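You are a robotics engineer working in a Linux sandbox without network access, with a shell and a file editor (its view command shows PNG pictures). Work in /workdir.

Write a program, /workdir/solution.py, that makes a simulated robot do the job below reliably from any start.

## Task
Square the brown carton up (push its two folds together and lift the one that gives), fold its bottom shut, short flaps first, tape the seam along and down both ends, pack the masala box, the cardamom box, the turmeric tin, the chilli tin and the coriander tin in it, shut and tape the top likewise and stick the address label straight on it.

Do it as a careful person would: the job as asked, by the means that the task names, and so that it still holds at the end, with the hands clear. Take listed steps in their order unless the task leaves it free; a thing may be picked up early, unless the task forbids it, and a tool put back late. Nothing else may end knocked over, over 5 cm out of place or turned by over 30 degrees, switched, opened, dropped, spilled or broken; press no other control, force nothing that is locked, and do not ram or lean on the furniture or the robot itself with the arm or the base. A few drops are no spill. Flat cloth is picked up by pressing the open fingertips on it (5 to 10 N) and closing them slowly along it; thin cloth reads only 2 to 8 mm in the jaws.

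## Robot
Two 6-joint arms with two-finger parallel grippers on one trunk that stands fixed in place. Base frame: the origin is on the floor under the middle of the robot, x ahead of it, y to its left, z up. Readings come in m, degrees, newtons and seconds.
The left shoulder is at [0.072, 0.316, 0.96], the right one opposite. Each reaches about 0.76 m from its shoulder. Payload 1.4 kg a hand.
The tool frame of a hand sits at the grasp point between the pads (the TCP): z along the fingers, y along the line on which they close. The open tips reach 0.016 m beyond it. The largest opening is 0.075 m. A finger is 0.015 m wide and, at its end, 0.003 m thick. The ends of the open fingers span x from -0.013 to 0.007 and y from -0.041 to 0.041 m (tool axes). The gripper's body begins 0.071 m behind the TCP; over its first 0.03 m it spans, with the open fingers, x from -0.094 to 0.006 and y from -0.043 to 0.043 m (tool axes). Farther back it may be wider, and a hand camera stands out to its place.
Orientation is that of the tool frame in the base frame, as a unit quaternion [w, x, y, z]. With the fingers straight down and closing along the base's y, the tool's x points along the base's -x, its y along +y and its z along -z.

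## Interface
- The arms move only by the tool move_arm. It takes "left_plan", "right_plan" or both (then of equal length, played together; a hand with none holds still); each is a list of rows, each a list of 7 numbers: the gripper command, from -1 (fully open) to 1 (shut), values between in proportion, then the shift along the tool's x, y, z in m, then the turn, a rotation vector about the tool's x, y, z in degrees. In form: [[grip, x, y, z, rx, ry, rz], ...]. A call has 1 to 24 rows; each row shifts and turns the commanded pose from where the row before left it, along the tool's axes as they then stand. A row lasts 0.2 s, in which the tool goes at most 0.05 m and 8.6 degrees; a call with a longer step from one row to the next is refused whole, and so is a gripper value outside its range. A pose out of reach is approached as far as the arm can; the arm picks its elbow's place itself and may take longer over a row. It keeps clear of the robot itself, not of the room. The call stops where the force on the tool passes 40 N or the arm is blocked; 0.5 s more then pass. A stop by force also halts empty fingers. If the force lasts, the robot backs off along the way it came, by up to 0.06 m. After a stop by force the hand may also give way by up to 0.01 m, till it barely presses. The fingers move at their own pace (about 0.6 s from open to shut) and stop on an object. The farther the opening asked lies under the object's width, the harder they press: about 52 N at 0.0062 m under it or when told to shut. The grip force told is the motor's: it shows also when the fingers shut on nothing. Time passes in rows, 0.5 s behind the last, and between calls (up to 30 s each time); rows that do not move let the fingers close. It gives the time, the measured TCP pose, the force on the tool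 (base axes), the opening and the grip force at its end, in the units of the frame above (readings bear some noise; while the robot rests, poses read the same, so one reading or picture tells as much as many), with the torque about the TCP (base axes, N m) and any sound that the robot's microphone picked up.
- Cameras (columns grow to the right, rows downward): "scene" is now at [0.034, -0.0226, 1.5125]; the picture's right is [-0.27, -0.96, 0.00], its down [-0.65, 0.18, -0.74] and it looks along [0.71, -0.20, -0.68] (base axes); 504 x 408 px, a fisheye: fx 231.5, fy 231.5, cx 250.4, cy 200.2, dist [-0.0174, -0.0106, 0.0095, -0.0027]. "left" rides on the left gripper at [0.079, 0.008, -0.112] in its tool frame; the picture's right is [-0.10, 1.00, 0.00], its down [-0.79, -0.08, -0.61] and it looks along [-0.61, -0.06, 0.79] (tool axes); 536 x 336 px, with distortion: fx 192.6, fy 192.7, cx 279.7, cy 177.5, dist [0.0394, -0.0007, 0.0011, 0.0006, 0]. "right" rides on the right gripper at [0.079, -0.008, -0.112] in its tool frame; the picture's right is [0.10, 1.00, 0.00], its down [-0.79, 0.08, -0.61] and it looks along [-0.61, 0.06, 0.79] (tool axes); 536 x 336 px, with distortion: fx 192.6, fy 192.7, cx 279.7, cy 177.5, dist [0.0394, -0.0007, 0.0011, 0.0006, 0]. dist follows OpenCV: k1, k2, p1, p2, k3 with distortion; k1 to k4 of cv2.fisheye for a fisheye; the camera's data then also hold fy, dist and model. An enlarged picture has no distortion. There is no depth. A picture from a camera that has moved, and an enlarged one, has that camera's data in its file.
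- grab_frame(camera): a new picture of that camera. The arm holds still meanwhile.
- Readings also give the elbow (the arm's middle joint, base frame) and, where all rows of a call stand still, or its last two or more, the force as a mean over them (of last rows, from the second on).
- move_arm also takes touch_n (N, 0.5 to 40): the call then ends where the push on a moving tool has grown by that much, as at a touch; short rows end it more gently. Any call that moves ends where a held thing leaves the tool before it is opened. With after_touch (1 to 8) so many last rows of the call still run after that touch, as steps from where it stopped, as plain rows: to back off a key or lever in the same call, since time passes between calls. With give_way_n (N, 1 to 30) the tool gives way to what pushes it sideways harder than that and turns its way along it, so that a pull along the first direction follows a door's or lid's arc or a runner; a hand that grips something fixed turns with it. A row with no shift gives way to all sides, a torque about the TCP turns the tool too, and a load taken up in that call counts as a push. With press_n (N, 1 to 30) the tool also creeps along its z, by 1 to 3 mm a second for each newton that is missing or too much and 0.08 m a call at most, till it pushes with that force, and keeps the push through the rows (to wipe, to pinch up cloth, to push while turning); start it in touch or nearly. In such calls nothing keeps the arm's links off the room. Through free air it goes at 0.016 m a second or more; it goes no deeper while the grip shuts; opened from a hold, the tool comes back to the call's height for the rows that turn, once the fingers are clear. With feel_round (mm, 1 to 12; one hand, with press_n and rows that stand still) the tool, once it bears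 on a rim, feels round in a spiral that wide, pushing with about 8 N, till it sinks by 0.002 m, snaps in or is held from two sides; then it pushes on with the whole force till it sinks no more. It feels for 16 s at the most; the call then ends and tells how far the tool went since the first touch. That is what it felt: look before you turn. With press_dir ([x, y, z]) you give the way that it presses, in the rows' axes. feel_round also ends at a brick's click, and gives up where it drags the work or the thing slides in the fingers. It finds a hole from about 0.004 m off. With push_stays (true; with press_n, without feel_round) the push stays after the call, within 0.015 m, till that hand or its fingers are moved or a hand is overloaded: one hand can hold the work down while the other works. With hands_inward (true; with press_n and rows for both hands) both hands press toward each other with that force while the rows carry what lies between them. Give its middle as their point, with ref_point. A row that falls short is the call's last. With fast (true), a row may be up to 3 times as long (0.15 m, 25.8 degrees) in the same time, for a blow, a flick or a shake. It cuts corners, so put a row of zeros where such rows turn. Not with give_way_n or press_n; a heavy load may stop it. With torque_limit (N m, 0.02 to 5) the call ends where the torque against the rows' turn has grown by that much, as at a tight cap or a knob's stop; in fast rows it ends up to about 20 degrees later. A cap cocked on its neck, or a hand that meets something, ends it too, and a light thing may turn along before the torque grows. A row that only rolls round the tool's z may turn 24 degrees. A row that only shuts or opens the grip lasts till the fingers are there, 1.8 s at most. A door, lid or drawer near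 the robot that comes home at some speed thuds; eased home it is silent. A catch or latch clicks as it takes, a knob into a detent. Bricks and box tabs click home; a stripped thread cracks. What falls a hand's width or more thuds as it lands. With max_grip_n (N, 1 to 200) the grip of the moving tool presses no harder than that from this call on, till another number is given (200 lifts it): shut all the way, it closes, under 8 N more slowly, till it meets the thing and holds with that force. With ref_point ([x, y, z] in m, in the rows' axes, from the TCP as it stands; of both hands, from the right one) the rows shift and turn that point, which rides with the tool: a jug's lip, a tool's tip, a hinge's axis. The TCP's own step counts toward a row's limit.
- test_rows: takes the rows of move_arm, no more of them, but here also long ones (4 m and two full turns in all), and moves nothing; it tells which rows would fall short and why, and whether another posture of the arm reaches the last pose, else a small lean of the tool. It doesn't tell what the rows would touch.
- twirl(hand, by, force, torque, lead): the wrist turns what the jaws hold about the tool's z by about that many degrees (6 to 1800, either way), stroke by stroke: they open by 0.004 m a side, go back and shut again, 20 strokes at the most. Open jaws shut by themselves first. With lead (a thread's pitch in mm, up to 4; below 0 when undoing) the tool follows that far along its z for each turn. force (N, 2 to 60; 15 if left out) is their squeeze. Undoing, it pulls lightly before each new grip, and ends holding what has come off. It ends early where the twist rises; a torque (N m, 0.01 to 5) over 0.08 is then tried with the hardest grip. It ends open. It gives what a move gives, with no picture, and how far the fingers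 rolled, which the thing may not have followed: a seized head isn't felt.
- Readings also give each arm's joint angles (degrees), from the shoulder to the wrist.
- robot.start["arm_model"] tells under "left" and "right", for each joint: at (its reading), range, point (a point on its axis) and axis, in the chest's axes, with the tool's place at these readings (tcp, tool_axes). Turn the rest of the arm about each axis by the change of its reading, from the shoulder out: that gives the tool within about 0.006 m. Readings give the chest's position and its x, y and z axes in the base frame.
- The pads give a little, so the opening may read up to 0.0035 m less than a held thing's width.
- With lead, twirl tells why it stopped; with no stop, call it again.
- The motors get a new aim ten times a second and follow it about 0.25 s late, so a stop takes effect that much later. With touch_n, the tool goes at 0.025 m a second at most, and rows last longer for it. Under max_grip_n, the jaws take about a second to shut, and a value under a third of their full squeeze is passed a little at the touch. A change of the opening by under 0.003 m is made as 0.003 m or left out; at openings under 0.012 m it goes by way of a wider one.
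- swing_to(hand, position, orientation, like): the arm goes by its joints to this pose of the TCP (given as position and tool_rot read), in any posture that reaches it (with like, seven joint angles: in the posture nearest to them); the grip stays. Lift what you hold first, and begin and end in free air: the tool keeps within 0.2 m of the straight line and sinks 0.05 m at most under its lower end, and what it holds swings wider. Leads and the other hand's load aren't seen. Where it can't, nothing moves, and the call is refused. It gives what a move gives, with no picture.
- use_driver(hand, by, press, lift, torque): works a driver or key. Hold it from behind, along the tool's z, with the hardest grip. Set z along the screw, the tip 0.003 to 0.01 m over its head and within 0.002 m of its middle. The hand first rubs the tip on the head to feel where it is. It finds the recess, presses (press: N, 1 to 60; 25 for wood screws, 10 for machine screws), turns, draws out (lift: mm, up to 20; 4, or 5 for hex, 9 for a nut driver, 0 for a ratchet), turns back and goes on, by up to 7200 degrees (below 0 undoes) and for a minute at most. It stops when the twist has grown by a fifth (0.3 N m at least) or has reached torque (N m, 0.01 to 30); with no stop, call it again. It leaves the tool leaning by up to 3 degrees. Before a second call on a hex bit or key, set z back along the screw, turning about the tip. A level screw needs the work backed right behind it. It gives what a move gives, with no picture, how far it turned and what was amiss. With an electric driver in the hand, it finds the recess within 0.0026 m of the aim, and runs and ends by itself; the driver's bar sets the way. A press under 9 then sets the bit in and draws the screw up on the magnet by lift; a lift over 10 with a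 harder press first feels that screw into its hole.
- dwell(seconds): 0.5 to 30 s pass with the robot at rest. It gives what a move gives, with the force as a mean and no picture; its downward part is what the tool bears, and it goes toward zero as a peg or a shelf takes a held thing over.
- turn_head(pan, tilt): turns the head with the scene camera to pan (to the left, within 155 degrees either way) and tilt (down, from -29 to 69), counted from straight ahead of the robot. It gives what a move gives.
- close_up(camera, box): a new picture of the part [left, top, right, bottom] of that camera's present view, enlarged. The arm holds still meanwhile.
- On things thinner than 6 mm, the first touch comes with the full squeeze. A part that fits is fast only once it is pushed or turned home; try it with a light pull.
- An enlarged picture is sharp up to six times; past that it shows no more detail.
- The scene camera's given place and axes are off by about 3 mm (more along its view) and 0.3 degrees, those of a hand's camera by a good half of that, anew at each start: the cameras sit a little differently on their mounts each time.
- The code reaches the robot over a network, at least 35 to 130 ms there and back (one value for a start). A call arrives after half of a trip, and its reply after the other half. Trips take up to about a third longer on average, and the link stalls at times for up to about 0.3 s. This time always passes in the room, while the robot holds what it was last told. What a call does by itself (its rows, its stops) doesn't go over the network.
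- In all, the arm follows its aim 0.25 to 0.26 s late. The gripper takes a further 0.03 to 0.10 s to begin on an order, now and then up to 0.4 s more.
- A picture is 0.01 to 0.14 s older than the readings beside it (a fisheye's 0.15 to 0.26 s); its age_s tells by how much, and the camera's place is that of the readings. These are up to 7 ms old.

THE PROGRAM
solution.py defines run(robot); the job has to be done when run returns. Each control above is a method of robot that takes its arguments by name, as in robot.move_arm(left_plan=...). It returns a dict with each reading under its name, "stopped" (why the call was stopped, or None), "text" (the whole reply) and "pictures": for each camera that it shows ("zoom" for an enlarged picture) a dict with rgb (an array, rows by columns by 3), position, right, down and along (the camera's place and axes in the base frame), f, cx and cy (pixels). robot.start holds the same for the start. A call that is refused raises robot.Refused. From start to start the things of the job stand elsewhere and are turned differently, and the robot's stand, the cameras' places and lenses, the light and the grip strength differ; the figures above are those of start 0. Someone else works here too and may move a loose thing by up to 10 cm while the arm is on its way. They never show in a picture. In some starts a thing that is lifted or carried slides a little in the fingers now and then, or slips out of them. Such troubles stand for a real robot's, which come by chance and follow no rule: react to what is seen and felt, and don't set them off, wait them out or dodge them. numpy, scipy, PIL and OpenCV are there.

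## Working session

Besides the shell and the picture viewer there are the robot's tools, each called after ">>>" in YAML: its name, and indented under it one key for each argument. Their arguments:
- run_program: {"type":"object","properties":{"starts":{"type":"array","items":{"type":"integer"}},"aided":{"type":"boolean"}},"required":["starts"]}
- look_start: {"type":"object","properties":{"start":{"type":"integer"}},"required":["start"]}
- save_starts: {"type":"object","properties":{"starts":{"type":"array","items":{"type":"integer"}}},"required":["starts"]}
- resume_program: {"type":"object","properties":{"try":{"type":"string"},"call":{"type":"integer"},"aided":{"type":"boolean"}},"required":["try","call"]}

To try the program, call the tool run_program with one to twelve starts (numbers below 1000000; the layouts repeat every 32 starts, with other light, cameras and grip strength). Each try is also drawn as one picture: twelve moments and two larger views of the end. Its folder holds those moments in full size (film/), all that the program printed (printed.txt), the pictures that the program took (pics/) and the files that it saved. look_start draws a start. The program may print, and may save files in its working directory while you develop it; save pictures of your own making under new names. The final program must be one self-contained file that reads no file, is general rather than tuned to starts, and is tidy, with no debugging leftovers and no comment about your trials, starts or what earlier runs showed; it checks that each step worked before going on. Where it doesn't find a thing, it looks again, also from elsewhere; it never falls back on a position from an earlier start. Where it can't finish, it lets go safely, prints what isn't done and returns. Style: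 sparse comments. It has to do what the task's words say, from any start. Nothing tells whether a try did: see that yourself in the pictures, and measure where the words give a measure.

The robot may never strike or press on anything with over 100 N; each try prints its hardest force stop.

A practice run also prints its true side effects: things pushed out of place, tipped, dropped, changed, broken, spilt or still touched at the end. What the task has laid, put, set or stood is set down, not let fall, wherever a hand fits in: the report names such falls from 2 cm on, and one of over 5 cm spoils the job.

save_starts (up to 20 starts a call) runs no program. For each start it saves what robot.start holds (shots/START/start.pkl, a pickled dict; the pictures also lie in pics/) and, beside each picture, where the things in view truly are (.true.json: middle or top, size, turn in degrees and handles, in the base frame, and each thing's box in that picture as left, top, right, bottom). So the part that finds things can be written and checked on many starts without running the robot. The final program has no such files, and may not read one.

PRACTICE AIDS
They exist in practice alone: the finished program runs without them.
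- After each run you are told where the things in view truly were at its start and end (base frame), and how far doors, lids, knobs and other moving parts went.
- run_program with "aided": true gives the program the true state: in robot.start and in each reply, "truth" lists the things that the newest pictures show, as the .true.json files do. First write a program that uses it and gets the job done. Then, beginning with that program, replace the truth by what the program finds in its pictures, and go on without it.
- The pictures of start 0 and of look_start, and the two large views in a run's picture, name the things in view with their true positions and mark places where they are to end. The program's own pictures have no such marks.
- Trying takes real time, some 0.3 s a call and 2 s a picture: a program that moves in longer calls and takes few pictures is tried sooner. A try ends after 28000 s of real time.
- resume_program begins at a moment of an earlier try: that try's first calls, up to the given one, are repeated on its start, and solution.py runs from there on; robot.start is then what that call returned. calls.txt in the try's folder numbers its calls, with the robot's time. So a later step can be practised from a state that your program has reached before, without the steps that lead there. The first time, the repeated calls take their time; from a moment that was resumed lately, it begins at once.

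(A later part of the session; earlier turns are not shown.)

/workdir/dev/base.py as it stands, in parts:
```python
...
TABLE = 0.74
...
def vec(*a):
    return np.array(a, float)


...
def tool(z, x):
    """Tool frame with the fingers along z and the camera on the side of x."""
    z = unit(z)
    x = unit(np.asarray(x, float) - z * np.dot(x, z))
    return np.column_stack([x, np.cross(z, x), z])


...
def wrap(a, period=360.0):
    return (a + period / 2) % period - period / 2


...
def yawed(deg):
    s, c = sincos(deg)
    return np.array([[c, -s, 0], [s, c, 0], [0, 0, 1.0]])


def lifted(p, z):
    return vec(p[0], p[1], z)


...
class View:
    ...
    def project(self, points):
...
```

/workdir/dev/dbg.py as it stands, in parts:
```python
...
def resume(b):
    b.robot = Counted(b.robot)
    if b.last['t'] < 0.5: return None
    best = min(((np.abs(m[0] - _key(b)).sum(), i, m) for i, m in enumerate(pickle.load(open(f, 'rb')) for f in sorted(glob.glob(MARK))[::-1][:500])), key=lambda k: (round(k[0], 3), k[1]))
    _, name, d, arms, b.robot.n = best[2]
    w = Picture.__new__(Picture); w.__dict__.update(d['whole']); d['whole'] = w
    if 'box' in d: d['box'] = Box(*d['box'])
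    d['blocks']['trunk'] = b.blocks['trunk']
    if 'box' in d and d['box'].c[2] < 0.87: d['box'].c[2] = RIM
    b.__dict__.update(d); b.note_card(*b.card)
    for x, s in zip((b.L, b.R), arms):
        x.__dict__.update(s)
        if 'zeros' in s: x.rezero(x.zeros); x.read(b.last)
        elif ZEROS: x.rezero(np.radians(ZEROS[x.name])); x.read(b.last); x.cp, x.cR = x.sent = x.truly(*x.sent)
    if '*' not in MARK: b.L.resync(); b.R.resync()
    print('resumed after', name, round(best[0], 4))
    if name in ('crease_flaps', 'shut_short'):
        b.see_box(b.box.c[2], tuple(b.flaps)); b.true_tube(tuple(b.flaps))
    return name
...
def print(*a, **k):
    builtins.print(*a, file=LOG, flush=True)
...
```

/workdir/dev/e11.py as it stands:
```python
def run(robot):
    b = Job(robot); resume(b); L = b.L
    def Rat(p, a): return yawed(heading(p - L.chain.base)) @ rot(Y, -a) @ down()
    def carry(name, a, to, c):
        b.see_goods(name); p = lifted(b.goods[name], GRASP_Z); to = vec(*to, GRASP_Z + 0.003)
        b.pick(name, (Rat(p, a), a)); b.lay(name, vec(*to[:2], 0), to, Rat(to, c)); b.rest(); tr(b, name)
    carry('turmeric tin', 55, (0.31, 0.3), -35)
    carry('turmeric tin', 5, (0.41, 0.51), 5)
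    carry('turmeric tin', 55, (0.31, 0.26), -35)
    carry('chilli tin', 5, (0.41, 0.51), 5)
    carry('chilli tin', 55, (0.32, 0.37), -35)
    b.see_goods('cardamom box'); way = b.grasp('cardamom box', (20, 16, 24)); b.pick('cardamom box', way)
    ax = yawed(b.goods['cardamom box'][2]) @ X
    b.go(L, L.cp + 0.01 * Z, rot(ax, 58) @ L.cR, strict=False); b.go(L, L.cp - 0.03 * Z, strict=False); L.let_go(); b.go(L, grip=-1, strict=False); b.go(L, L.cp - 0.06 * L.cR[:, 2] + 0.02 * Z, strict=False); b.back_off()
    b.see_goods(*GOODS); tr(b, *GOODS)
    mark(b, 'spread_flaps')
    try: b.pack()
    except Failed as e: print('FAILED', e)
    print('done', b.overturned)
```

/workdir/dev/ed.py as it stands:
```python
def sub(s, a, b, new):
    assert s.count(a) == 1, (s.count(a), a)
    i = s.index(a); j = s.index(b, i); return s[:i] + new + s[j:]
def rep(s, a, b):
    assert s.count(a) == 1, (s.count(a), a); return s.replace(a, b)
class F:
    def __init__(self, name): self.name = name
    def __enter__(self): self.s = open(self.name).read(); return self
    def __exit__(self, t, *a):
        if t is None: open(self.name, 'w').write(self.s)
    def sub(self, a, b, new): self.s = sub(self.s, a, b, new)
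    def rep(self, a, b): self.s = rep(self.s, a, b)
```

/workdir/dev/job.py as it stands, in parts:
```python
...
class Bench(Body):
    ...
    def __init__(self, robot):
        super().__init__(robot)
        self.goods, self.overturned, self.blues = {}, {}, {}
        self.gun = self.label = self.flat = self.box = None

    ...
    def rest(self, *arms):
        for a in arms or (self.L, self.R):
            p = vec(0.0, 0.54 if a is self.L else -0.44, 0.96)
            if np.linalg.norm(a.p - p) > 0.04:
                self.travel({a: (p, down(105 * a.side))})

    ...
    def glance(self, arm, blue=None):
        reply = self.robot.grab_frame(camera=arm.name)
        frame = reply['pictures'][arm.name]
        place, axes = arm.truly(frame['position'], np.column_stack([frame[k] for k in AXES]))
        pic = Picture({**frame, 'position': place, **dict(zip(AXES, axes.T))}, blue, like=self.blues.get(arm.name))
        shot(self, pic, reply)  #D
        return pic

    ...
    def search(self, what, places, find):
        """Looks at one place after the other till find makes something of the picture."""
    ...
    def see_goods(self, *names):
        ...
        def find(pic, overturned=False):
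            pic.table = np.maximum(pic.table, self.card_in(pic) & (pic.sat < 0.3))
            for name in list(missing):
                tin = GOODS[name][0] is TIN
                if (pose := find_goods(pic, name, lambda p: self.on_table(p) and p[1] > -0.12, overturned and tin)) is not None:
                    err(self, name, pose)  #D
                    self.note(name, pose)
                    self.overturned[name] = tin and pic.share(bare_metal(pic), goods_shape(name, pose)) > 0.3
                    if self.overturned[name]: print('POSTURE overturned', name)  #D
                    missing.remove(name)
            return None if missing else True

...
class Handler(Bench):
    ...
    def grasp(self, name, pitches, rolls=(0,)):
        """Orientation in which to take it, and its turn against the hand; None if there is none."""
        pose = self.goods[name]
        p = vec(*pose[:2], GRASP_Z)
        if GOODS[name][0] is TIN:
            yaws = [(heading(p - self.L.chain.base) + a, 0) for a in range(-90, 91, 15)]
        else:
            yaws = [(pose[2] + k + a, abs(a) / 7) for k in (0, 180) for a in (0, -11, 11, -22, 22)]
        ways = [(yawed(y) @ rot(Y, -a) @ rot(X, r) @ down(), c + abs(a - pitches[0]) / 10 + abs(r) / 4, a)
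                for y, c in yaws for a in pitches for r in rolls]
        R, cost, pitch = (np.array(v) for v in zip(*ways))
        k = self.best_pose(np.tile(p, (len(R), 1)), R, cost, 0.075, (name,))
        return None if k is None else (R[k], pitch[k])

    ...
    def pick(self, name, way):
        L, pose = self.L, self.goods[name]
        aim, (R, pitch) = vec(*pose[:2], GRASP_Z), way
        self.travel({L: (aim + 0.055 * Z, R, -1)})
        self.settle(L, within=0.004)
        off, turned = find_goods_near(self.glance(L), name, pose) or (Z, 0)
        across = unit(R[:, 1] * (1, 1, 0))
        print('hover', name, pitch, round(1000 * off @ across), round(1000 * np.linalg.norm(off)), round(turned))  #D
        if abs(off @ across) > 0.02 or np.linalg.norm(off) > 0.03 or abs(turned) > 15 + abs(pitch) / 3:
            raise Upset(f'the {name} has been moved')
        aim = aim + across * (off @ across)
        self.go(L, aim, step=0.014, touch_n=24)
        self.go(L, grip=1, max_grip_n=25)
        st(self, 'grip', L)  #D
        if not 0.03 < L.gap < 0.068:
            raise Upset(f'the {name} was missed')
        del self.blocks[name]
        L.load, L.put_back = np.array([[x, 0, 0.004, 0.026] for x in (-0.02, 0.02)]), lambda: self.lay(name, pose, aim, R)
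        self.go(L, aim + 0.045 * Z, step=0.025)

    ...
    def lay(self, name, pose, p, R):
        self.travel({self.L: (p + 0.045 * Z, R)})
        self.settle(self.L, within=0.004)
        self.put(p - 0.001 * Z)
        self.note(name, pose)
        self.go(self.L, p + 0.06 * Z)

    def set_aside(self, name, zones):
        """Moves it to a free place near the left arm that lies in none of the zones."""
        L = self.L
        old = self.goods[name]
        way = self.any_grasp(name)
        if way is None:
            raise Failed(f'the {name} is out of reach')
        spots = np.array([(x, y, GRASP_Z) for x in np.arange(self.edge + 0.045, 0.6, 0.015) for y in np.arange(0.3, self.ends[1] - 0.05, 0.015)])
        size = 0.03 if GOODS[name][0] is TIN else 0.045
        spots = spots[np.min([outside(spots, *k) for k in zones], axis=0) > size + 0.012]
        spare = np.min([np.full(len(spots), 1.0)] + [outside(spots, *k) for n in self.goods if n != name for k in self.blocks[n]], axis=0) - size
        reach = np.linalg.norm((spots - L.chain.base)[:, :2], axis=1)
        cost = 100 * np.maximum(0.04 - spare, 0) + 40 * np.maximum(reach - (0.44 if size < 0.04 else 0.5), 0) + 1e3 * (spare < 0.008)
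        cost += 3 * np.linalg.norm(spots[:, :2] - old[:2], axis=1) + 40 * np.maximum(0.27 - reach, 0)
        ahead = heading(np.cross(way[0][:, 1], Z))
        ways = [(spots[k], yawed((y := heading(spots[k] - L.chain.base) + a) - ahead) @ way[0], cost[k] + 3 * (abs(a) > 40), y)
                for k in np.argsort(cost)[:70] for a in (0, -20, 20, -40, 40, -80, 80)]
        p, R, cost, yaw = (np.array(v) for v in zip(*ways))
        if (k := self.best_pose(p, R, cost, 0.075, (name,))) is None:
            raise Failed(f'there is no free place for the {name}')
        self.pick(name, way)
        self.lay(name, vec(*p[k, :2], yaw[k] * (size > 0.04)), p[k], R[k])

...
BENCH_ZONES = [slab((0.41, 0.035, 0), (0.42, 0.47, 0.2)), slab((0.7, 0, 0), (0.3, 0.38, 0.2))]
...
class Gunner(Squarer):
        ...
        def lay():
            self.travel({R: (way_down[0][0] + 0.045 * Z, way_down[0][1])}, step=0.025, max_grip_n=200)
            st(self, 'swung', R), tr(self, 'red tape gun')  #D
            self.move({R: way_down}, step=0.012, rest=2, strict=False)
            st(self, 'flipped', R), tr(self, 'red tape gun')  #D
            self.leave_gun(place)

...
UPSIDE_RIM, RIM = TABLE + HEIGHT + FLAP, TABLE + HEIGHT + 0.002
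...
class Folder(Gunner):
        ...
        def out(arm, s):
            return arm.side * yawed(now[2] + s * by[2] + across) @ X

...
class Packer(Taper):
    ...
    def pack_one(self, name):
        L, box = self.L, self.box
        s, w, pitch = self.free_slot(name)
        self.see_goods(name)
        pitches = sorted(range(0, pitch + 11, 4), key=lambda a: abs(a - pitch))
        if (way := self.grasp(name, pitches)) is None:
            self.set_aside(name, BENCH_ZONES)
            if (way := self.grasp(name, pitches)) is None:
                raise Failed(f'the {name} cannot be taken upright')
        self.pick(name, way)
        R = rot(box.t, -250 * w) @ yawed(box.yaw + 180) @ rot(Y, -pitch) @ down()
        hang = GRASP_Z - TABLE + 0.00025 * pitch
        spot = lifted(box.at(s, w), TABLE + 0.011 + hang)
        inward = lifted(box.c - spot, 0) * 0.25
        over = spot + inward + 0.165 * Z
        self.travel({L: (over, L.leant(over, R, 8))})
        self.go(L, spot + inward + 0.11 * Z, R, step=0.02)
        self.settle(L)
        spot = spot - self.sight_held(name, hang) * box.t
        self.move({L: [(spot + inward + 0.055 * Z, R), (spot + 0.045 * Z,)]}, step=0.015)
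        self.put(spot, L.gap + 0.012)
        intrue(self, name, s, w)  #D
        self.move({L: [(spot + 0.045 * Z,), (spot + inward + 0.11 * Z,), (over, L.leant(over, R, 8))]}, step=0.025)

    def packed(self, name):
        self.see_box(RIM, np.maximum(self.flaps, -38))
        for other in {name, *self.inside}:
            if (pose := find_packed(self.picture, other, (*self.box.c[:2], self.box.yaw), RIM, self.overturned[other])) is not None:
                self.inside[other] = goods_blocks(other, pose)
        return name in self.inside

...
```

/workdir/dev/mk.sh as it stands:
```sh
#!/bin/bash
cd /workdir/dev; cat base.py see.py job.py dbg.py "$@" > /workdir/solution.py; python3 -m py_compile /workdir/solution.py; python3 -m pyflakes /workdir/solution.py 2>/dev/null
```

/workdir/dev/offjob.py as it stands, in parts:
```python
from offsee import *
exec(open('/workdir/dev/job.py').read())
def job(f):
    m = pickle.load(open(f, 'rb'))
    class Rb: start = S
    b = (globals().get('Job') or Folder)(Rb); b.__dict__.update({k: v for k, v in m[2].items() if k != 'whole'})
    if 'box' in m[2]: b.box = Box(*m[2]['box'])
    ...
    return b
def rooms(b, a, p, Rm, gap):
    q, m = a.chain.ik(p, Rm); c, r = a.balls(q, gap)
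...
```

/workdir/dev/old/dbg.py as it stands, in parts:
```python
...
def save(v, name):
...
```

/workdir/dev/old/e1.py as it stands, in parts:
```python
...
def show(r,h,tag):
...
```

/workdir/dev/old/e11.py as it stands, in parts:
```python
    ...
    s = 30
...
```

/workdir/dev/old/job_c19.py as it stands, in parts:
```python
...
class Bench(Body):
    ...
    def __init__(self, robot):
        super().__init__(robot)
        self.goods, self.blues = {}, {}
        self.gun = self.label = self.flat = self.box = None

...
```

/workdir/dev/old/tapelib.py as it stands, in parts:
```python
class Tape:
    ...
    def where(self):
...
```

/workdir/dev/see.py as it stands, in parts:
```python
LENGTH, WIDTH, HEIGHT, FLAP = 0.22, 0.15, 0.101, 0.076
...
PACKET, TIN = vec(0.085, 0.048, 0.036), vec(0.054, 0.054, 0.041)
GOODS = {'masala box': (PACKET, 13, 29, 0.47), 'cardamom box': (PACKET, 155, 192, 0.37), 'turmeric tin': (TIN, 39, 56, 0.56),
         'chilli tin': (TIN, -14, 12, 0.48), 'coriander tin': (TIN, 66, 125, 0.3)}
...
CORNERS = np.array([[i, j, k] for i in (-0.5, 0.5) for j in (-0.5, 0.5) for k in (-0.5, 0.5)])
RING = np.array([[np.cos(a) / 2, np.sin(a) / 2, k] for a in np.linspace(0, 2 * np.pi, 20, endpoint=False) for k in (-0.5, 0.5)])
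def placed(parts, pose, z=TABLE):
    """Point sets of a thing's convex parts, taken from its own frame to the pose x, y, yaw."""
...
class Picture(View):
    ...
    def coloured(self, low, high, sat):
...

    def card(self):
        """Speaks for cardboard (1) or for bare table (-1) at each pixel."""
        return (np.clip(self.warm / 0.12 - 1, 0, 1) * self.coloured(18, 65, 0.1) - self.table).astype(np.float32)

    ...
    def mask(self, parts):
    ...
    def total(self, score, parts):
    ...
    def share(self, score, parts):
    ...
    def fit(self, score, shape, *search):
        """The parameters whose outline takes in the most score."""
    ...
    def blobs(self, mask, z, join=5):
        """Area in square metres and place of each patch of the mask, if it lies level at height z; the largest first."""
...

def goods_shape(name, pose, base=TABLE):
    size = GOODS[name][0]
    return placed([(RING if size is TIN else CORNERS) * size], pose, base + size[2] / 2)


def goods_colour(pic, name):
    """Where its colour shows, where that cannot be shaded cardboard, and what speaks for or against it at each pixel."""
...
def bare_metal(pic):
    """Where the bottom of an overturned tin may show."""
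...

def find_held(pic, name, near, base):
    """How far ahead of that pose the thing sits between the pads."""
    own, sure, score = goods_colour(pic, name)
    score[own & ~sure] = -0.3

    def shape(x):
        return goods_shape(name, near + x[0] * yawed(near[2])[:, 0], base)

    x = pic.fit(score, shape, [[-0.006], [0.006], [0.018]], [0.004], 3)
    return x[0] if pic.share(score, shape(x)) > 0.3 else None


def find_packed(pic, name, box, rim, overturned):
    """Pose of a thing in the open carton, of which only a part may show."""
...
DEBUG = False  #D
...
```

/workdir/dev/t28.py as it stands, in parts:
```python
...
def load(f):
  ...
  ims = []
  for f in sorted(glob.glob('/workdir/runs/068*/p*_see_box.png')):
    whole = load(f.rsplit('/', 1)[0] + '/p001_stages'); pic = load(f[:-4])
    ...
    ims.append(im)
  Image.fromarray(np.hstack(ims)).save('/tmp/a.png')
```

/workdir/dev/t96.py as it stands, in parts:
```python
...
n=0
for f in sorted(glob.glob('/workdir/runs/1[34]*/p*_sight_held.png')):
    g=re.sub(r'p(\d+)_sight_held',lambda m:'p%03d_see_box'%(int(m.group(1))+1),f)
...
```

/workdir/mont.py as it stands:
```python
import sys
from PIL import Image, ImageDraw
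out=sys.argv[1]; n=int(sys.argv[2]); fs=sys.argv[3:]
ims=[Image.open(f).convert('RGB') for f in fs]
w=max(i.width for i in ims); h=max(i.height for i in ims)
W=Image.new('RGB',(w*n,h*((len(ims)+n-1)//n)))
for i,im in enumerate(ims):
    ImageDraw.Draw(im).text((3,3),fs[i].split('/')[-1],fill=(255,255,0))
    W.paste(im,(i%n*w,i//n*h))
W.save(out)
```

```bash
cd /workdir; ./lg2 143 136 . 90 "seen box\|^slot" | cut -c1-150
```

```text
resumed after spread_flaps 0.0008
hover turmeric tin 55 6 6 0
 [t=958.5] STOP stopped in row 4 (left hand): the force on the tool changed by as much as was asked
```

```bash
cd /workdir/dev; python3 - <<'EOF'
from ed import *
with F('e11.py') as f:
    f.sub("    carry('turmeric tin', 55, (0.31, 0.3), -35)","    b.see_goods('cardamom","""    carry('chilli tin', 15, (0.5, 0.58), 15)
    carry('turmeric tin', 48, (0.29, 0.3), -42)
    carry('turmeric tin', 5, (0.41, 0.49), 5)
    carry('turmeric tin', 48, (0.29, 0.25), -42)
    carry('chilli tin', 15, (0.41, 0.49), 15)
    carry('chilli tin', 48, (0.29, 0.37), -42)
""")
EOF
./mk.sh e11.py
```

```text
(no output)
```

>>> resume_program:
  try: "140_start136"
  call: 429
  aided: true

```text
start 136: the program crashed; ended at 1019 s after 42 calls; force stops 0; side effects: none; picture: runs/144_start136/film.png
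truly, at the start (base frame, m): brown carton middle [0.387, 0.043, 0.742], turned -80.0 degrees; masala box middle [0.401, 0.398, 0.758], turned -156.0 degrees; brown carton inside top [0.343, 0.035, 0.818], turned -80.0 degrees; cardamom box middle [0.584, 0.302, 0.758], turned 114.0 degrees; turmeric tin middle [0.489, 0.234, 0.76], turned -144.0 degrees; chilli tin middle [0.385, 0.303, 0.76], turned -52.0 degrees; coriander tin middle [0.598, 0.011, 0.76], turned -5.0 degrees; address label middle [0.361, -0.486, 0.815], turned -98.0 degrees; label feeder middle [0.386, -0.49, 0.777], turned -98.0 degrees; red tape gun middle [0.438, -0.331, 0.769], turned 2.0 degrees; brown carton right bottom flap middle [0.335, -0.154, 0.744], turned to -0.0 degrees (shut 90.0, open 0.0); brown carton back bottom flap middle [0.325, -0.12, 0.751], turned to 0.0 degrees (shut 90.0, open 0.0); brown carton right wall middle [0.419, -0.14, 0.744], turned to 2.0 degrees (shut 90.0, open 0.0); brown carton back wall middle [0.413, -0.105, 0.751], turned to 178.0 degrees (shut 90.0, open 0.0); brown carton back top flap middle [0.5, -0.089, 0.751], turned to 0.0 degrees (shut 90.0, open 0.0)
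truly, at the end (base frame, m): brown carton middle [0.468, 0.094, 0.792], turned -30.0 degrees; masala box middle [0.402, 0.403, 0.758], turned -159.0 degrees; brown carton inside top [0.429, 0.028, 0.748], turned -30.0 degrees; cardamom box middle [0.548, 0.373, 0.758], turned 149.0 degrees; turmeric tin middle [0.276, 0.312, 0.766], turned -94.0 degrees; chilli tin middle [0.502, 0.575, 0.76], turned -20.0 degrees; coriander tin middle [0.333, 0.557, 0.76], turned 69.0 degrees; address label middle [0.361, -0.486, 0.815], turned -98.0 degrees; brown carton left top flap middle [0.316, 0.094, 0.87], turned to -35.9 degrees (shut 90.0, open 0.0); brown carton left wall middle [0.335, 0.083, 0.792], turned to 87.4 degrees (shut 90.0, open 0.0); brown carton left bottom flap middle [0.369, 0.065, 0.747], turned to 92.5 degrees (shut 90.0, open 0.0); brown carton front top flap middle [0.48, 0.115, 0.873], turned to -38.6 degrees (shut 90.0, open 0.0); brown carton front bottom flap middle [0.449, 0.061, 0.742], turned to 90.3 degrees (shut 90.0, open 0.0); brown carton back bottom flap middle [0.415, -0.008, 0.742], turned to 90.3 degrees (shut 90.0, open 0.0); brown carton back wall middle [0.396, -0.041, 0.792], turned to 92.6 degrees (shut 90.0, open 0.0); brown carton back top flap middle [0.383, -0.063, 0.872], turned to -41.4 degrees (shut 90.0, open 0.0)
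truly, parts that move: brown carton right bottom flap turns from 90 (shut) to 0 (open) degrees: -0 at the start, -0 to 91.7 on the way, 91.7 at the end; brown carton back bottom flap turns from 90 (shut) to 0 (open) degrees: 0 at the start, 0 to 90.3 on the way, 90.3 at the end; brown carton right wall turns from 90 (shut) to 0 (open) degrees: 2 at the start, 2 to 2 on the way, 2 at the end; brown carton back wall turns from 90 (shut) to 0 (open) degrees: 178 at the start, 92.6 to 178 on the way, 92.6 at the end; brown carton back top flap turns from 90 (shut) to 0 (open) degrees: 0 at the start, -41.4 to 0 on the way, -41.4 at the end; brown carton left top flap turns from 90 (shut) to 0 (open) degrees: -35.9 at the start, -35.9 to -35.9 on the way, -35.9 at the end; brown carton left wall turns from 90 (shut) to 0 (open) degrees: 87.4 at the start, 87.4 to 87.4 on the way, 87.4 at the end; brown carton front top flap turns from 90 (shut) to 0 (open) degrees: -38.6 at the start, -38.6 to -38.6 on the way, -38.6 at the end
Traceback (most recent call last):
  File "solution.py", line 2800, in run
    carry('turmeric tin', 5, (0.41, 0.49), 5)
    ~~~~~^^^^^^^^^^^^^^^^^^^^^^^^^^^^^^^^^^^^
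  File "solution.py", line 2797, in carry
    b.pick(name, (Rat(p, a), a)); b.lay(name, vec(*to[:2], 0), to, Rat(to, c)); b.rest(); tr(b, name)
    ~~~~~~^^^^^^^^^^^^^^^^^^^^^^
  File "solution.py", line 1255, in pick
    raise Upset(f'the {name} has been moved')
<run_path>.Upset: the turmeric tin has been moved
```

```bash
cd /workdir; ./lg2 144 136 . 90 "seen box\|^slot" | cut -c1-150
```

```text
resumed after spread_flaps 0.0008
hover chilli tin 15 3 4 0
 grip l t960 291,451,768 e -3,-2,0 F -1,-1,3 gap 52.4
 put l t969 499,578,770 e -1,-2,5 F -2,-1,1 gap 52.4
 T: chilli tin 502,575,760/-20/0
hover turmeric tin 48 4 5 0
 grip l t985 414,510,769 e 4,0,1 F -1,0,1 gap 52.1
 put l t998 289,300,769 e -1,0,-1 F -3,0,2 gap 52.1
 T: turmeric tin 276,312,766/-94/88
seen turmeric tin 269,316 0 err -7,4 -86.0 
hover turmeric tin 5 0 1000 0
```

```bash
cd /workdir; ls runs/144_start136/*.png | xargs -n1 basename | tr '\n' ' '; python3 mont.py /tmp/m.png 2 runs/144_start136/p005*.png runs/144_start136/p006*.png
```

```text
film.png p001_see_goods.png p002_pick.png p003_see_goods.png p004_pick.png p005_see_goods.png p006_see_goods.png p007_see_goods.png p008_see_goods.png p009_peer.png p010_pick.png 
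```

View /tmp/m.png

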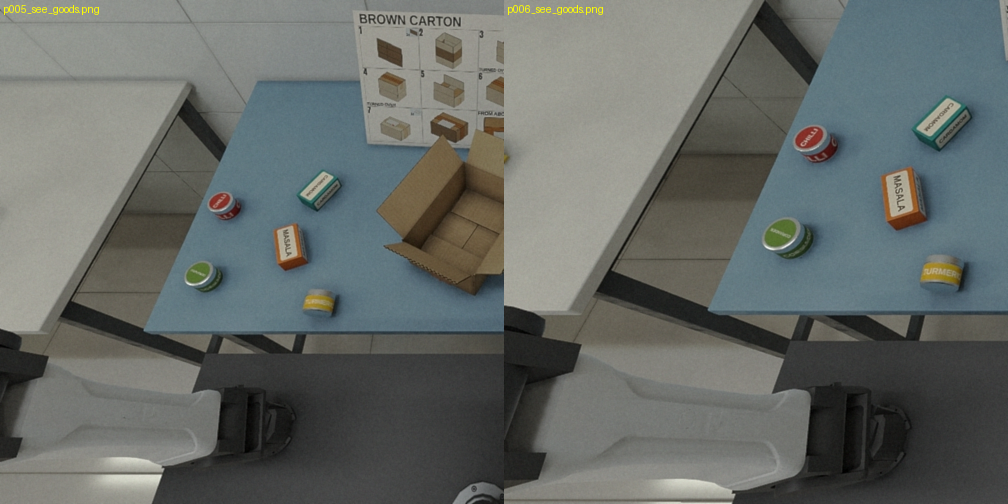

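```bash
cd /workdir/dev; cat > t94.py <<'EOF'
from t28 import *
ims=[]
for f,name,at,h in [('144_start136/p005_see_goods','turmeric tin',(0.276,0.312),40),('144_start136/p010_pick','turmeric tin',(0.276,0.312),90)]:
    pic=load('/workdir/runs/'+f)
    own,sure,score=goods_colour(pic,name)
    u=pic.project(vec(*at,0.77)).astype(int)
    cut=lambda a: cv2.resize(a[max(u[1]-h,0):u[1]+h,max(u[0]-h,0):u[0]+h],(240,240),interpolation=cv2.INTER_NEAREST)
    g=lambda a: np.repeat(np.clip(a*255,0,255).astype(np.uint8)[...,None],3,2)
    ims.append(np.hstack([cut(pic.rgb),cut(g((score+2)/4)),cut(g(pic.sat)),cut(g(pic.coloured(39,60,0.3))),cut(g(bare_metal(pic)))]))
    m=(pic.mask(goods_shape(name,vec(*at,0)))>0)&(pic.sat>0.35)&(pic.hue<100)
    print(np.percentile(pic.hue[m],[10,50,90]),np.percentile(pic.sat[m],[10,50,90]))
Image.fromarray(np.vstack(ims)).save('/tmp/a.png')
H=[]
for f in sorted(glob.glob('/workdir/runs/1[34]*/p*_sight_held.png'))[::5]:
    pic=load(f[:-4]); m=pic.coloured(24,41,0.3)&(pic.sat<0.55); H.append(np.percentile(pic.hue[m],[50,95,99]))
print(np.percentile(H,[0,50,100],axis=0))
EOF
python3 t94.py
```

```text
[39.146 42.278 45.089] [0.406 0.568 0.734]
[41.174 44.831 47.638] [0.42  0.742 0.906]
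[[29.114 30.981 32.279]
 [31.464 35.416 37.708]
 [37.595 40.709 40.943]]
```

View /tmp/a.png

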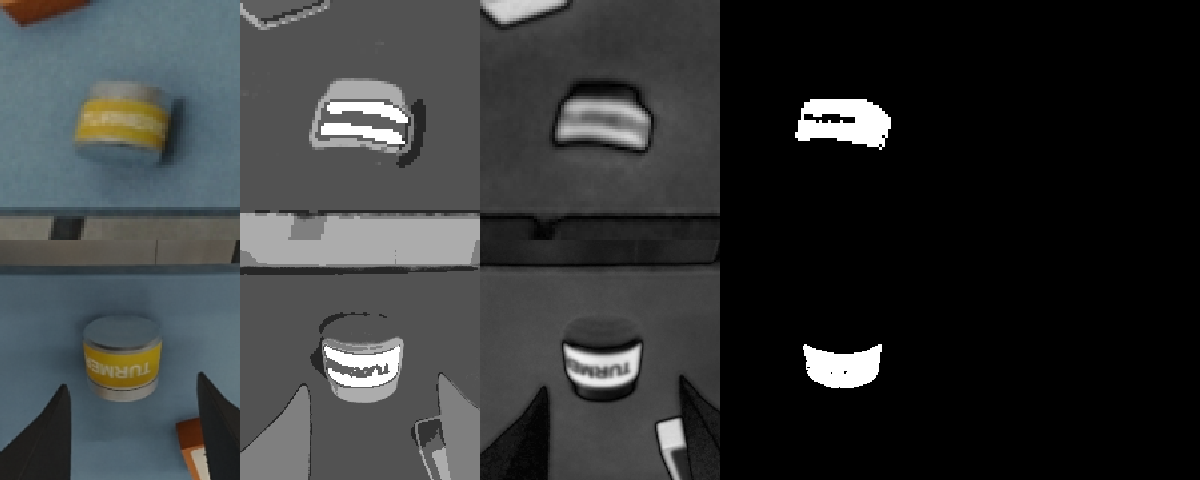

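```bash
cd /workdir/dev; grep -n "def lifted" -A3 base.py; python3 - <<'EOF'
from ed import *
with F('see.py') as f:
    f.sub('def goods_shape(','def find_held(','''LID = RING[1::2] * (0.046, 0.046, 0) + TIN * Z
BAND = RING[:22] * (0.054, 0.054, 0.024) @ np.array([Y, Z, X]) + 0.027 * Z
UPRIGHT, LYING, OVERTURNED = 0, 90, 180


def goods_shape(name, pose, base=TABLE):
    """Outline at x, y, yaw and tilt. Of a lying tin only the printed band counts, as its ends mirror the table."""
    size = GOODS[name][0]
    return placed([BAND if LYING in pose[3:] else ((RING if size is TIN else CORNERS) + Z / 2) * size], pose, base)


def goods_colour(pic, name):
    """Where its colour shows, where that cannot be shaded cardboard, and what speaks for or against it at each pixel."""
    own = pic.coloured(*GOODS[name][1:])
    sure = own & ~(pic.coloured(24, 39, 0) & (pic.sat < 0.66))
    if GOODS[name][0] is TIN:
        own = sure = pic.smoothed(sure, cv2.MORPH_CLOSE, 0.013)
    foreign = np.any([pic.coloured(23, 48, 0.3) & (pic.sat < 0.62), *(pic.coloured(*kind[1:]) for kind in GOODS.values())], axis=0)
    return own, sure, np.where(own, 1.3 + 0.7 * sure, 0.7 * (pic.val > 0.3) - 1.4 * pic.table - 1.2 * foreign)


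def bare_metal(pic):
    """Where the bottom of an overturned tin may show."""
    return pic.smoothed((pic.sat < 0.09) & (pic.val > 0.2) & (pic.free > 0), cv2.MORPH_OPEN, 0.018)


def with_tilt(pic, own, pose):
    """A tin's pose, with the way that it rests."""
    if pic.share(bare_metal(pic), placed([LID], pose)) > 0.6:
        return vec(*pose, OVERTURNED)
    score = (2.0 * own - 1) * pic.free
    lid = pic.fit(score, partial(placed, [LID]), [pose], (0.004, 0.004, 0), 2)
    band = pic.fit(score, partial(placed, [BAND]), [(*pose[:2], a) for a in range(0, 180, 30)], (0.005, 0.005, 10), 3, 2)
    return vec(*band, LYING) if pic.total(score, placed([BAND], band)) > 1.3 * pic.total(score, placed([LID], lid)) else vec(*pose, UPRIGHT)


def find_goods(pic, name, where, overturned=False):
    """Pose of a packet or tin that rests on the table at a place that where accepts."""
    (own, _, score), packet = goods_colour(pic, name), GOODS[name][0] is PACKET
    (shows, least, most), found = (bare_metal(pic), 0.0013, 0.003) if overturned and not packet else (own, 0.0002, 0.009), []
    for p in [p for area, p in pic.blobs(shows, TABLE + 0.025, 9) if least < area < most and where(p)][:4]:
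        guesses = [(*p[:2], a) for a in (range(0, 180, 15) if packet else [0])]
        pose = pic.fit(score, lambda x: goods_shape(name, x), guesses, (0.008, 0.008, 10 * packet))
        found.append((pic.share(score, goods_shape(name, pose)), pose))
    fits, pose = max(found, key=lambda k: k[0], default=(0, None))
    if fits > 0.45:
        return vec(*pose, UPRIGHT) if packet else with_tilt(pic, own, pose)


def find_goods_near(pic, name, pose):
    """How far it is from where it should be, across the line of sight, and how far it is turned."""
    score = goods_colour(pic, name)[2]
    across = tool(lifted(pose, TABLE + 0.02) - pic.o, pic.R[:, 0])[:, :2]

    def shape(x):
        return [goods_shape(name, pose + (0, 0, x[2], 0))[0] + across @ x[:2]]

    x = pic.fit(score, shape, [(a, b, 0) for a in (-0.015, 0, 0.015) for b in (-0.015, 0, 0.015)], (0.006, 0.006, 6 * (GOODS[name][0] is PACKET)), 4)
    if DEBUG: print(name, x.round(3), round(pic.share(score, shape(x)), 2))  #D
    return (across @ x[:2], x[2]) if pic.share(score, shape(x)) > 0.45 else None


''')
    f.rep('''    def card(self):
''','''    def smoothed(self, mask, how, size):
        """The mask, opened or closed by a disc of that size on the table."""
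        disc = cv2.getStructuringElement(cv2.MORPH_ELLIPSE, (int(size * self.K[0, 0] / (self.o[2] - TABLE)) | 1,) * 2)
        return cv2.morphologyEx(mask.astype(np.uint8), how, disc) > 0

    def card(self):
''')
with F('job.py') as f:
    f.rep("self.goods, self.overturned, self.blues = {}, {}, {}","self.goods, self.blues = {}, {}")
    f.rep("                tin = GOODS[name][0] is TIN\n","")
    f.rep("overturned and tin))","overturned))")
    f.sub("                    self.overturned[name] = tin","                    missing.remove","                    if pose[3]: print('POSTURE', name, pose[2:].round())  #D\n")
    f.rep("self.lay(name, vec(*p[k, :2], yaw[k] * (size > 0.04)), p[k], R[k])","self.lay(name, vec(*p[k, :2], yaw[k] * (size > 0.04), UPRIGHT), p[k], R[k])")
    f.rep('''        if GOODS[name][0] is TIN:
            yaws = [(heading''','''        if GOODS[name][0] is TIN and pose[3] != LYING:
            yaws = [(heading''')
    f.rep("for k in (0, 180) for a in (0, -11, 11, -22, 22)]","for k in range(0, 360, 90 if pose[3] == LYING else 180) for a in (0, -11, 11, -22, 22)]")
    f.rep('''            if (pose := find_packed(self.picture, other, (*self.box.c[:2], self.box.yaw), RIM, self.overturned[other])) is not None:''',
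'''            overturned = other == name and self.goods[name][3] == OVERTURNED
            if (pose := find_packed(self.picture, other, (*self.box.c[:2], self.box.yaw), RIM, overturned)) is not None:''')
    f.rep('''            self.set_aside(name, BENCH_ZONES)
            if (way''','''            self.set_aside(name, BENCH_ZONES)
            self.rest()
            self.see_goods(name)
            if (way''')
EOF
head -12 base.py; cat > t95.py <<'EOF'
import sys
from t28 import *
from multiprocessing import Pool
def one(f):
    pic=load(f[:-4]); out=[]
    for t in pic.truth or []:
        n=t['name']
        if n in GOODS and (t['centre'][2]<0.763 or t['tilt']>45):
            c=np.array(t['centre']); u=pic.project(c)
            if u.min()<25 or u.max()>480: continue
            t0=time.time(); p=find_goods(pic,n,lambda p:np.linalg.norm((p-c)[:2])<0.07, t['tilt']>135)
            r= [99,99,0,0] if p is None else [1000*np.linalg.norm(p[:2]-c[:2]), 0 if 'tin' in n else abs(wrap(p[2]-t['yaw'],180)), abs(p[3]-t['tilt']), t['tilt']]
            out.append((f[14:-4],n,np.round(r+[time.time()-t0],2),p))
    return out
fs=sorted(glob.glob('/workdir/runs/1[34]*/p*_see_goods.png'))
res=[r for o in Pool(2).map(one,fs) for r in o]
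E=np.array([r[2] for r in res]); print(len(E),np.percentile(E,[50,90,97],axis=0))
for r in res:
    if r[2].max()>8: print(*r)
EOF
time python3 t95.py | cut -c1-140 | tail -60
```

```text
64:def lifted(p, z):
65-    return vec(p[0], p[1], z)
66-
67-
from contextlib import suppress
from copy import copy
from functools import lru_cache, partial

import numpy as np
import cv2
from scipy.spatial.transform import Rotation as Rot
from scipy.optimize import least_squares

TABLE = 0.74
X, Y, Z = np.eye(3)
SWEEP = np.array([1.0, 1.0, 0.8, 0.5, 0.5, 0.3])
958 [[3.63  0.    0.    0.    0.05 ]
 [5.79  2.    0.    0.    0.06 ]
 [9.899 4.245 0.    0.    0.06 ]]
133_start112/p078_see_goods chilli tin [99.   99.    0.    0.    0.02] None
133_start112/p080_see_goods chilli tin [99.   99.    0.    0.    0.02] None
133_start112/p081_see_goods chilli tin [99.   99.    0.    0.    0.02] None
133_start118/p002_see_goods turmeric tin [ 6.19  0.   90.    0.    0.06] [ 0.622  0.148 91.    90.   ]
137_start125/p048_see_goods coriander tin [10.24  0.    0.    0.    0.07] [0.29  0.704 0.    0.   ]
137_start125/p051_see_goods coriander tin [10.52  0.    0.    0.    0.06] [0.29  0.704 0.    0.   ]
137_start125/p055_see_goods coriander tin [9.76 0.   0.   0.   0.06] [0.289 0.704 0.    0.   ]
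137_start125/p059_see_goods coriander tin [10.39  0.    0.    0.    0.06] [0.29  0.704 0.    0.   ]
137_start125/p063_see_goods coriander tin [10.43  0.    0.    0.    0.07] [0.29  0.704 0.    0.   ]
137_start125/p067_see_goods coriander tin [10.39  0.    0.    0.    0.07] [0.29  0.704 0.    0.   ]
137_start128/p002_see_goods coriander tin [ 8.66  0.   90.    0.    0.06] [ 0.676  0.108 80.75  90.   ]
140_start135/p021_see_goods chilli tin [ 3.18  0.   88.   88.    0.05] [0.337 0.266 0.    0.   ]
140_start135/p051_see_goods chilli tin [ 4.2   0.    2.   88.    0.05] [  0.276   0.503 167.     90.   ]
140_start135/p055_see_goods chilli tin [ 2.34  0.    2.   88.    0.05] [  0.276   0.505 167.     90.   ]
140_start135/p059_see_goods chilli tin [ 4.2   0.    2.   88.    0.05] [  0.276   0.503 167.     90.   ]
140_start135/p063_see_goods chilli tin [ 1.75  0.    2.   88.    0.05] [  0.277   0.505 -13.25   90.   ]
140_start135/p066_see_goods chilli tin [ 2.24  0.    2.   88.    0.06] [  0.259   0.482 168.75   90.   ]
140_start135/p070_see_goods chilli tin [99.   99.    0.    0.    0.03] None
140_start136/p069_see_goods chilli tin [  4.42   0.     0.   180.     0.03] [  0.307   0.345   0.    180.   ]
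140_start136/p070_see_goods chilli tin [  3.63   0.     0.   180.     0.04] [  0.307   0.344   0.    180.   ]
142_start136/p011_see_goods chilli tin [99.   99.    0.    0.    0.02] None
142_start136/p012_see_goods chilli tin [99.   99.    0.    0.    0.02] None
142_start136/p017_see_goods chilli tin [99.   99.    0.    0.    0.02] None
142_start136/p018_see_goods chilli tin [99.   99.    0.    0.    0.02] None
142_start136/p025_see_goods chilli tin [99.   99.    0.    0.    0.02] None
142_start136/p026_see_goods chilli tin [99.   99.    0.    0.    0.02] None
142_start136/p031_see_goods chilli tin [99.   99.    0.    0.    0.02] None
142_start136/p032_see_goods chilli tin [99.   99.    0.    0.    0.02] None
142_start136/p039_see_goods chilli tin [99.   99.    0.    0.    0.02] None
142_start136/p040_see_goods chilli tin [99.   99.    0.    0.    0.02] None
142_start136/p045_see_goods chilli tin [99.   99.    0.    0.    0.02] None
142_start136/p046_see_goods chilli tin [99.   99.    0.    0.    0.02] None
142_start136/p053_see_goods chilli tin [99.   99.    0.    0.    0.02] None
142_start136/p054_see_goods chilli tin [99.   99.    0.    0.    0.02] None
142_start136/p059_see_goods chilli tin [99.   99.    0.    0.    0.02] None
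142_start136/p060_see_goods chilli tin [99.   99.    0.    0.    0.02] None
142_start136/p067_see_goods chilli tin [99.   99.    0.    0.    0.02] None
142_start136/p068_see_goods chilli tin [99.   99.    0.    0.    0.02] None
142_start136/p073_see_goods chilli tin [99.   99.    0.    0.    0.02] None
142_start136/p074_see_goods chilli tin [99.   99.    0.    0.    0.02] None
144_start136/p005_see_goods turmeric tin [ 0.68  0.    2.   88.    0.06] [  0.277   0.312 157.     90.   ]
144_start136/p006_see_goods turmeric tin [ 3.18  0.    2.   88.    0.06] [  0.274   0.31  -17.     90.   ]
144_start136/p008_see_goods turmeric tin [ 3.56  0.    2.   88.    0.05] [  0.274   0.315 -11.5    90.   ]
real	0m29.028s
user	0m54.505s
sys	0m1.005s
```

```bash
cd /workdir/dev; cat > t96.py <<'EOF'
from t28 import *
import re
from multiprocessing import Pool
def tb(pic):
    t=[t for t in pic.truth if t['name']=='brown carton inside'][0]; return (*t['top'][:2], t['yaw']+180)
def one(f):
    k=int(re.search(r'p(\d+)_sight',f).group(1)); d=f.rsplit('/',1)[0]; out=[]
    try: pic=load(d+'/p%03d_see_box'%(k+1)); held=load(f[:-4]); near=load(d+'/p%03d_pick'%(k-1)); box=tb(pic)
    except Exception: return []
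    T={t['name']:t for t in pic.truth}
    mouth = pic.mask(placed([CORNERS * (LENGTH - 0.006, WIDTH - 0.006, 0)], box, RIM))
    for n in GOODS:
        ins=n in T and np.linalg.norm(np.array(T[n]['centre'][:2])-box[:2])<0.11
        a=max([a for a,p in pic.blobs(goods_colour(pic,n)[1]&(mouth>0),TABLE+0.04,3)]+[0])
        out.append(('in' if ins else 'out',n,a*1e6,d[14:],k))
    H=[t for t in held.truth if t['name'] in GOODS and t['centre'][2]>0.82]
    if H:
        t=H[0]; n=t['name']; c=np.array(t['centre']); ax=yawed(box[2])@X
        x=find_held(held,n,vec(*(c-0.01*ax)[:2],box[2]),c[2]-GOODS[n][0][2]/2)
        out.append(('held',n,99 if x is None else 1000*abs(x-0.01),d[14:],k))
        t=[t for t in near.truth if t['name']==n]
        if t:
            t=t[0]; r=find_goods_near(near,n,vec(*t['centre'][:2],t['yaw'],0))
            out.append(('near',n,99 if r is None else 1000*np.linalg.norm(r[0]),d[14:],k))
    return out
res=[r for o in Pool(2).map(one,sorted(glob.glob('/workdir/runs/1[34]*/p*_sight_held.png'))) for r in o]
for kind in ('in','out','held','near'):
    for n in GOODS:
        v=sorted((r[2],r[3],r[4]) for r in res if r[:2]==(kind,n))
        if v: print(kind,n,len(v),np.percentile([k[0] for k in v],[0,10,50,90,100]).round(), v[0][1:] if kind=='in' else v[-1][1:])
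near=load('/workdir/runs/144_start136/p010_pick'); print(find_goods_near(near,'turmeric tin',vec(0.277,0.312,157,90)))
EOF
python3 t96.py
```

```text
in masala box 161 [ 923. 1281. 2381. 2697. 2890.] ('135_start111', 8)
in cardamom box 128 [1533. 1794. 1985. 2136. 2198.] ('133_start113', 82)
in turmeric tin 95 [ 784.  913. 1043. 1196. 1397.] ('140_start149', 68)
in chilli tin 62 [ 670.  837.  948. 1070. 1296.] ('140_start135', 68)
in coriander tin 31 [1337. 1366. 1408. 1660. 2181.] ('135_start111', 20)
out cardamom box 33 [0. 0. 0. 0. 0.] ('141_start136', 4)
out turmeric tin 66 [0. 0. 0. 0. 0.] ('141_start136', 8)
out chilli tin 99 [0. 0. 0. 0. 0.] ('141_start136', 12)
out coriander tin 130 [0. 0. 0. 0. 0.] ('141_start136', 16)
held masala box 33 [0. 0. 1. 2. 3.] ('140_start158', 62)
held cardamom box 33 [0. 0. 1. 2. 3.] ('140_start140', 54)
held turmeric tin 33 [0. 0. 1. 2. 3.] ('137_start121', 61)
held chilli tin 31 [0. 0. 2. 2. 5.] ('140_start135', 68)
held coriander tin 31 [0. 0. 1. 2. 3.] ('137_start127', 68)
near masala box 33 [1. 1. 4. 7. 9.] ('137_start131', 53)
near cardamom box 33 [ 0.  2.  3.  7. 16.] ('137_start133', 54)
near turmeric tin 33 [ 2.  2.  4.  7. 10.] ('140_start139', 59)
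near chilli tin 31 [0. 1. 4. 6. 8.] ('137_start131', 65)
near coriander tin 31 [ 1.  2.  4.  7. 11.] ('140_start149', 72)
(array([0.001, 0.001, 0.   ]), np.float64(0.0))
```

```bash
cd /workdir/dev; sed -i 's/vec(\*to\[:2\], 0), to/vec(*to[:2], 0, 0), to/; s/print(.done., b.overturned)/tr(b, *GOODS)/' e11.py; python3 - <<'EOF'
from ed import *
with F('dbg.py') as f:
    f.rep("    b.__dict__.update(d); b.note_card","    d['goods'] = {n: np.r_[p, 0][:4] for n, p in d['goods'].items()}\n    b.__dict__.update(d); b.note_card")
EOF
./mk.sh e11.py
```

```text
(no output)
```

>>> resume_program:
  try: "140_start136"
  call: 429
  aided: true

```text
start 136: the program crashed; ended at 1042 s after 55 calls; force stops 0; side effects: none; picture: runs/145_start136/film.png
truly, at the start (base frame, m): brown carton middle [0.387, 0.043, 0.742], turned -80.0 degrees; masala box middle [0.401, 0.398, 0.758], turned -156.0 degrees; brown carton inside top [0.343, 0.035, 0.818], turned -80.0 degrees; cardamom box middle [0.584, 0.302, 0.758], turned 114.0 degrees; turmeric tin middle [0.489, 0.234, 0.76], turned -144.0 degrees; chilli tin middle [0.385, 0.303, 0.76], turned -52.0 degrees; coriander tin middle [0.598, 0.011, 0.76], turned -5.0 degrees; address label middle [0.361, -0.486, 0.815], turned -98.0 degrees; label feeder middle [0.386, -0.49, 0.777], turned -98.0 degrees; red tape gun middle [0.438, -0.331, 0.769], turned 2.0 degrees; brown carton right bottom flap middle [0.335, -0.154, 0.744], turned to -0.0 degrees (shut 90.0, open 0.0); brown carton back bottom flap middle [0.325, -0.12, 0.751], turned to 0.0 degrees (shut 90.0, open 0.0); brown carton right wall middle [0.419, -0.14, 0.744], turned to 2.0 degrees (shut 90.0, open 0.0); brown carton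 back wall middle [0.413, -0.105, 0.751], turned to 178.0 degrees (shut 90.0, open 0.0); brown carton back top flap middle [0.5, -0.089, 0.751], turned to 0.0 degrees (shut 90.0, open 0.0)
truly, at the end (base frame, m): brown carton middle [0.468, 0.094, 0.792], turned -30.0 degrees; masala box middle [0.401, 0.402, 0.758], turned -159.0 degrees; brown carton inside top [0.429, 0.028, 0.748], turned -30.0 degrees; cardamom box middle [0.548, 0.373, 0.758], turned 149.0 degrees; turmeric tin middle [0.411, 0.484, 0.767], turned -66.0 degrees; chilli tin middle [0.499, 0.574, 0.76], turned -21.0 degrees; coriander tin middle [0.333, 0.557, 0.76], turned 69.0 degrees; address label middle [0.361, -0.486, 0.815], turned -98.0 degrees; brown carton front top flap middle [0.48, 0.115, 0.873], turned to -38.6 degrees (shut 90.0, open 0.0); brown carton left top flap middle [0.316, 0.094, 0.87], turned to -35.9 degrees (shut 90.0, open 0.0); brown carton left wall middle [0.335, 0.083, 0.792], turned to 87.4 degrees (shut 90.0, open 0.0); label feeder middle [0.386, -0.49, 0.777], turned -98.0 degrees; brown carton left bottom flap middle [0.369, 0.065, 0.747], turned to 92.5 degrees (shut 90.0, open 0.0); brown carton front bottom flap middle [0.449, 0.061, 0.742], turned to 90.3 degrees (shut 90.0, open 0.0)
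truly, parts that move: brown carton right bottom flap turns from 90 (shut) to 0 (open) degrees: -0 at the start, -0 to 91.7 on the way, 91.7 at the end; brown carton back bottom flap turns from 90 (shut) to 0 (open) degrees: 0 at the start, 0 to 90.3 on the way, 90.3 at the end; brown carton right wall turns from 90 (shut) to 0 (open) degrees: 2 at the start, 2 to 2 on the way, 2 at the end; brown carton back wall turns from 90 (shut) to 0 (open) degrees: 178 at the start, 92.6 to 178 on the way, 92.6 at the end; brown carton back top flap turns from 90 (shut) to 0 (open) degrees: 0 at the start, -41.4 to 0 on the way, -41.4 at the end; brown carton left top flap turns from 90 (shut) to 0 (open) degrees: -35.9 at the start, -35.9 to -35.9 on the way, -35.9 at the end; brown carton left wall turns from 90 (shut) to 0 (open) degrees: 87.4 at the start, 87.4 to 87.4 on the way, 87.4 at the end; brown carton front top flap turns from 90 (shut) to 0 (open) degrees: -38.6 at the start, -38.6 to -38.6 on the way, -38.6 at the end
Traceback (most recent call last):
  File "solution.py", line 2826, in run
    carry('turmeric tin', 48, (0.29, 0.25), -42)
    ~~~~~^^^^^^^^^^^^^^^^^^^^^^^^^^^^^^^^^^^^^^^
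  File "solution.py", line 2822, in carry
    b.pick(name, (Rat(p, a), a)); b.lay(name, vec(*to[:2], 0, 0), to, Rat(to, c)); b.rest(); tr(b, name)
    ~~~~~~^^^^^^^^^^^^^^^^^^^^^^
  File "solution.py", line 1276, in pick
    raise Upset(f'the {name} has been moved')
<run_path>.Upset: the turmeric tin has been moved
```

```bash
cd /workdir; ./lg2 145 136 . 90 "seen box\|^slot" | cut -c1-190
```

```text
resumed after spread_flaps 0.0008
hover chilli tin 15 2 3 0
 grip l t958 296,454,767 e 2,2,-1 F -1,0,1 gap 51.7
 put l t968 499,581,770 e -1,1,7 F 0,0,0 gap 51.7
 T: chilli tin 499,574,760/-21/0
hover turmeric tin 48 5 5 0
 grip l t984 413,511,769 e 3,0,1 F 0,0,2 gap 52.1
 put l t997 289,299,769 e -1,-1,0 F -3,0,1 gap 52.1
 T: turmeric tin 276,311,766/-95/88
POSTURE turmeric tin [162. 90.]
hover turmeric tin 5 5 7 0
 grip l t1016 275,313,768 e 2,0,0 F 1,0,1 gap 52.6
 put l t1024 408,490,770 e -2,0,1 F -1,0,1 gap 52.6
 T: turmeric tin 411,484,767/-66/88
seen turmeric tin 402,486 39,90 err -9,2 -75.2 
POSTURE turmeric tin [39. 90.]
hover turmeric tin 48 0 1000 0
```

```bash
cd /workdir/dev; python3 - <<'EOF'
from ed import *
with F('job.py') as f:
    f.rep("find_goods_near(self.glance(L), name, pose) or (Z, 0)","find_goods_near(self.glance(L), name, pose) or (Z * (pose[3] != LYING), 0)")
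EOF
./mk.sh e11.py
```

```text
(no output)
```

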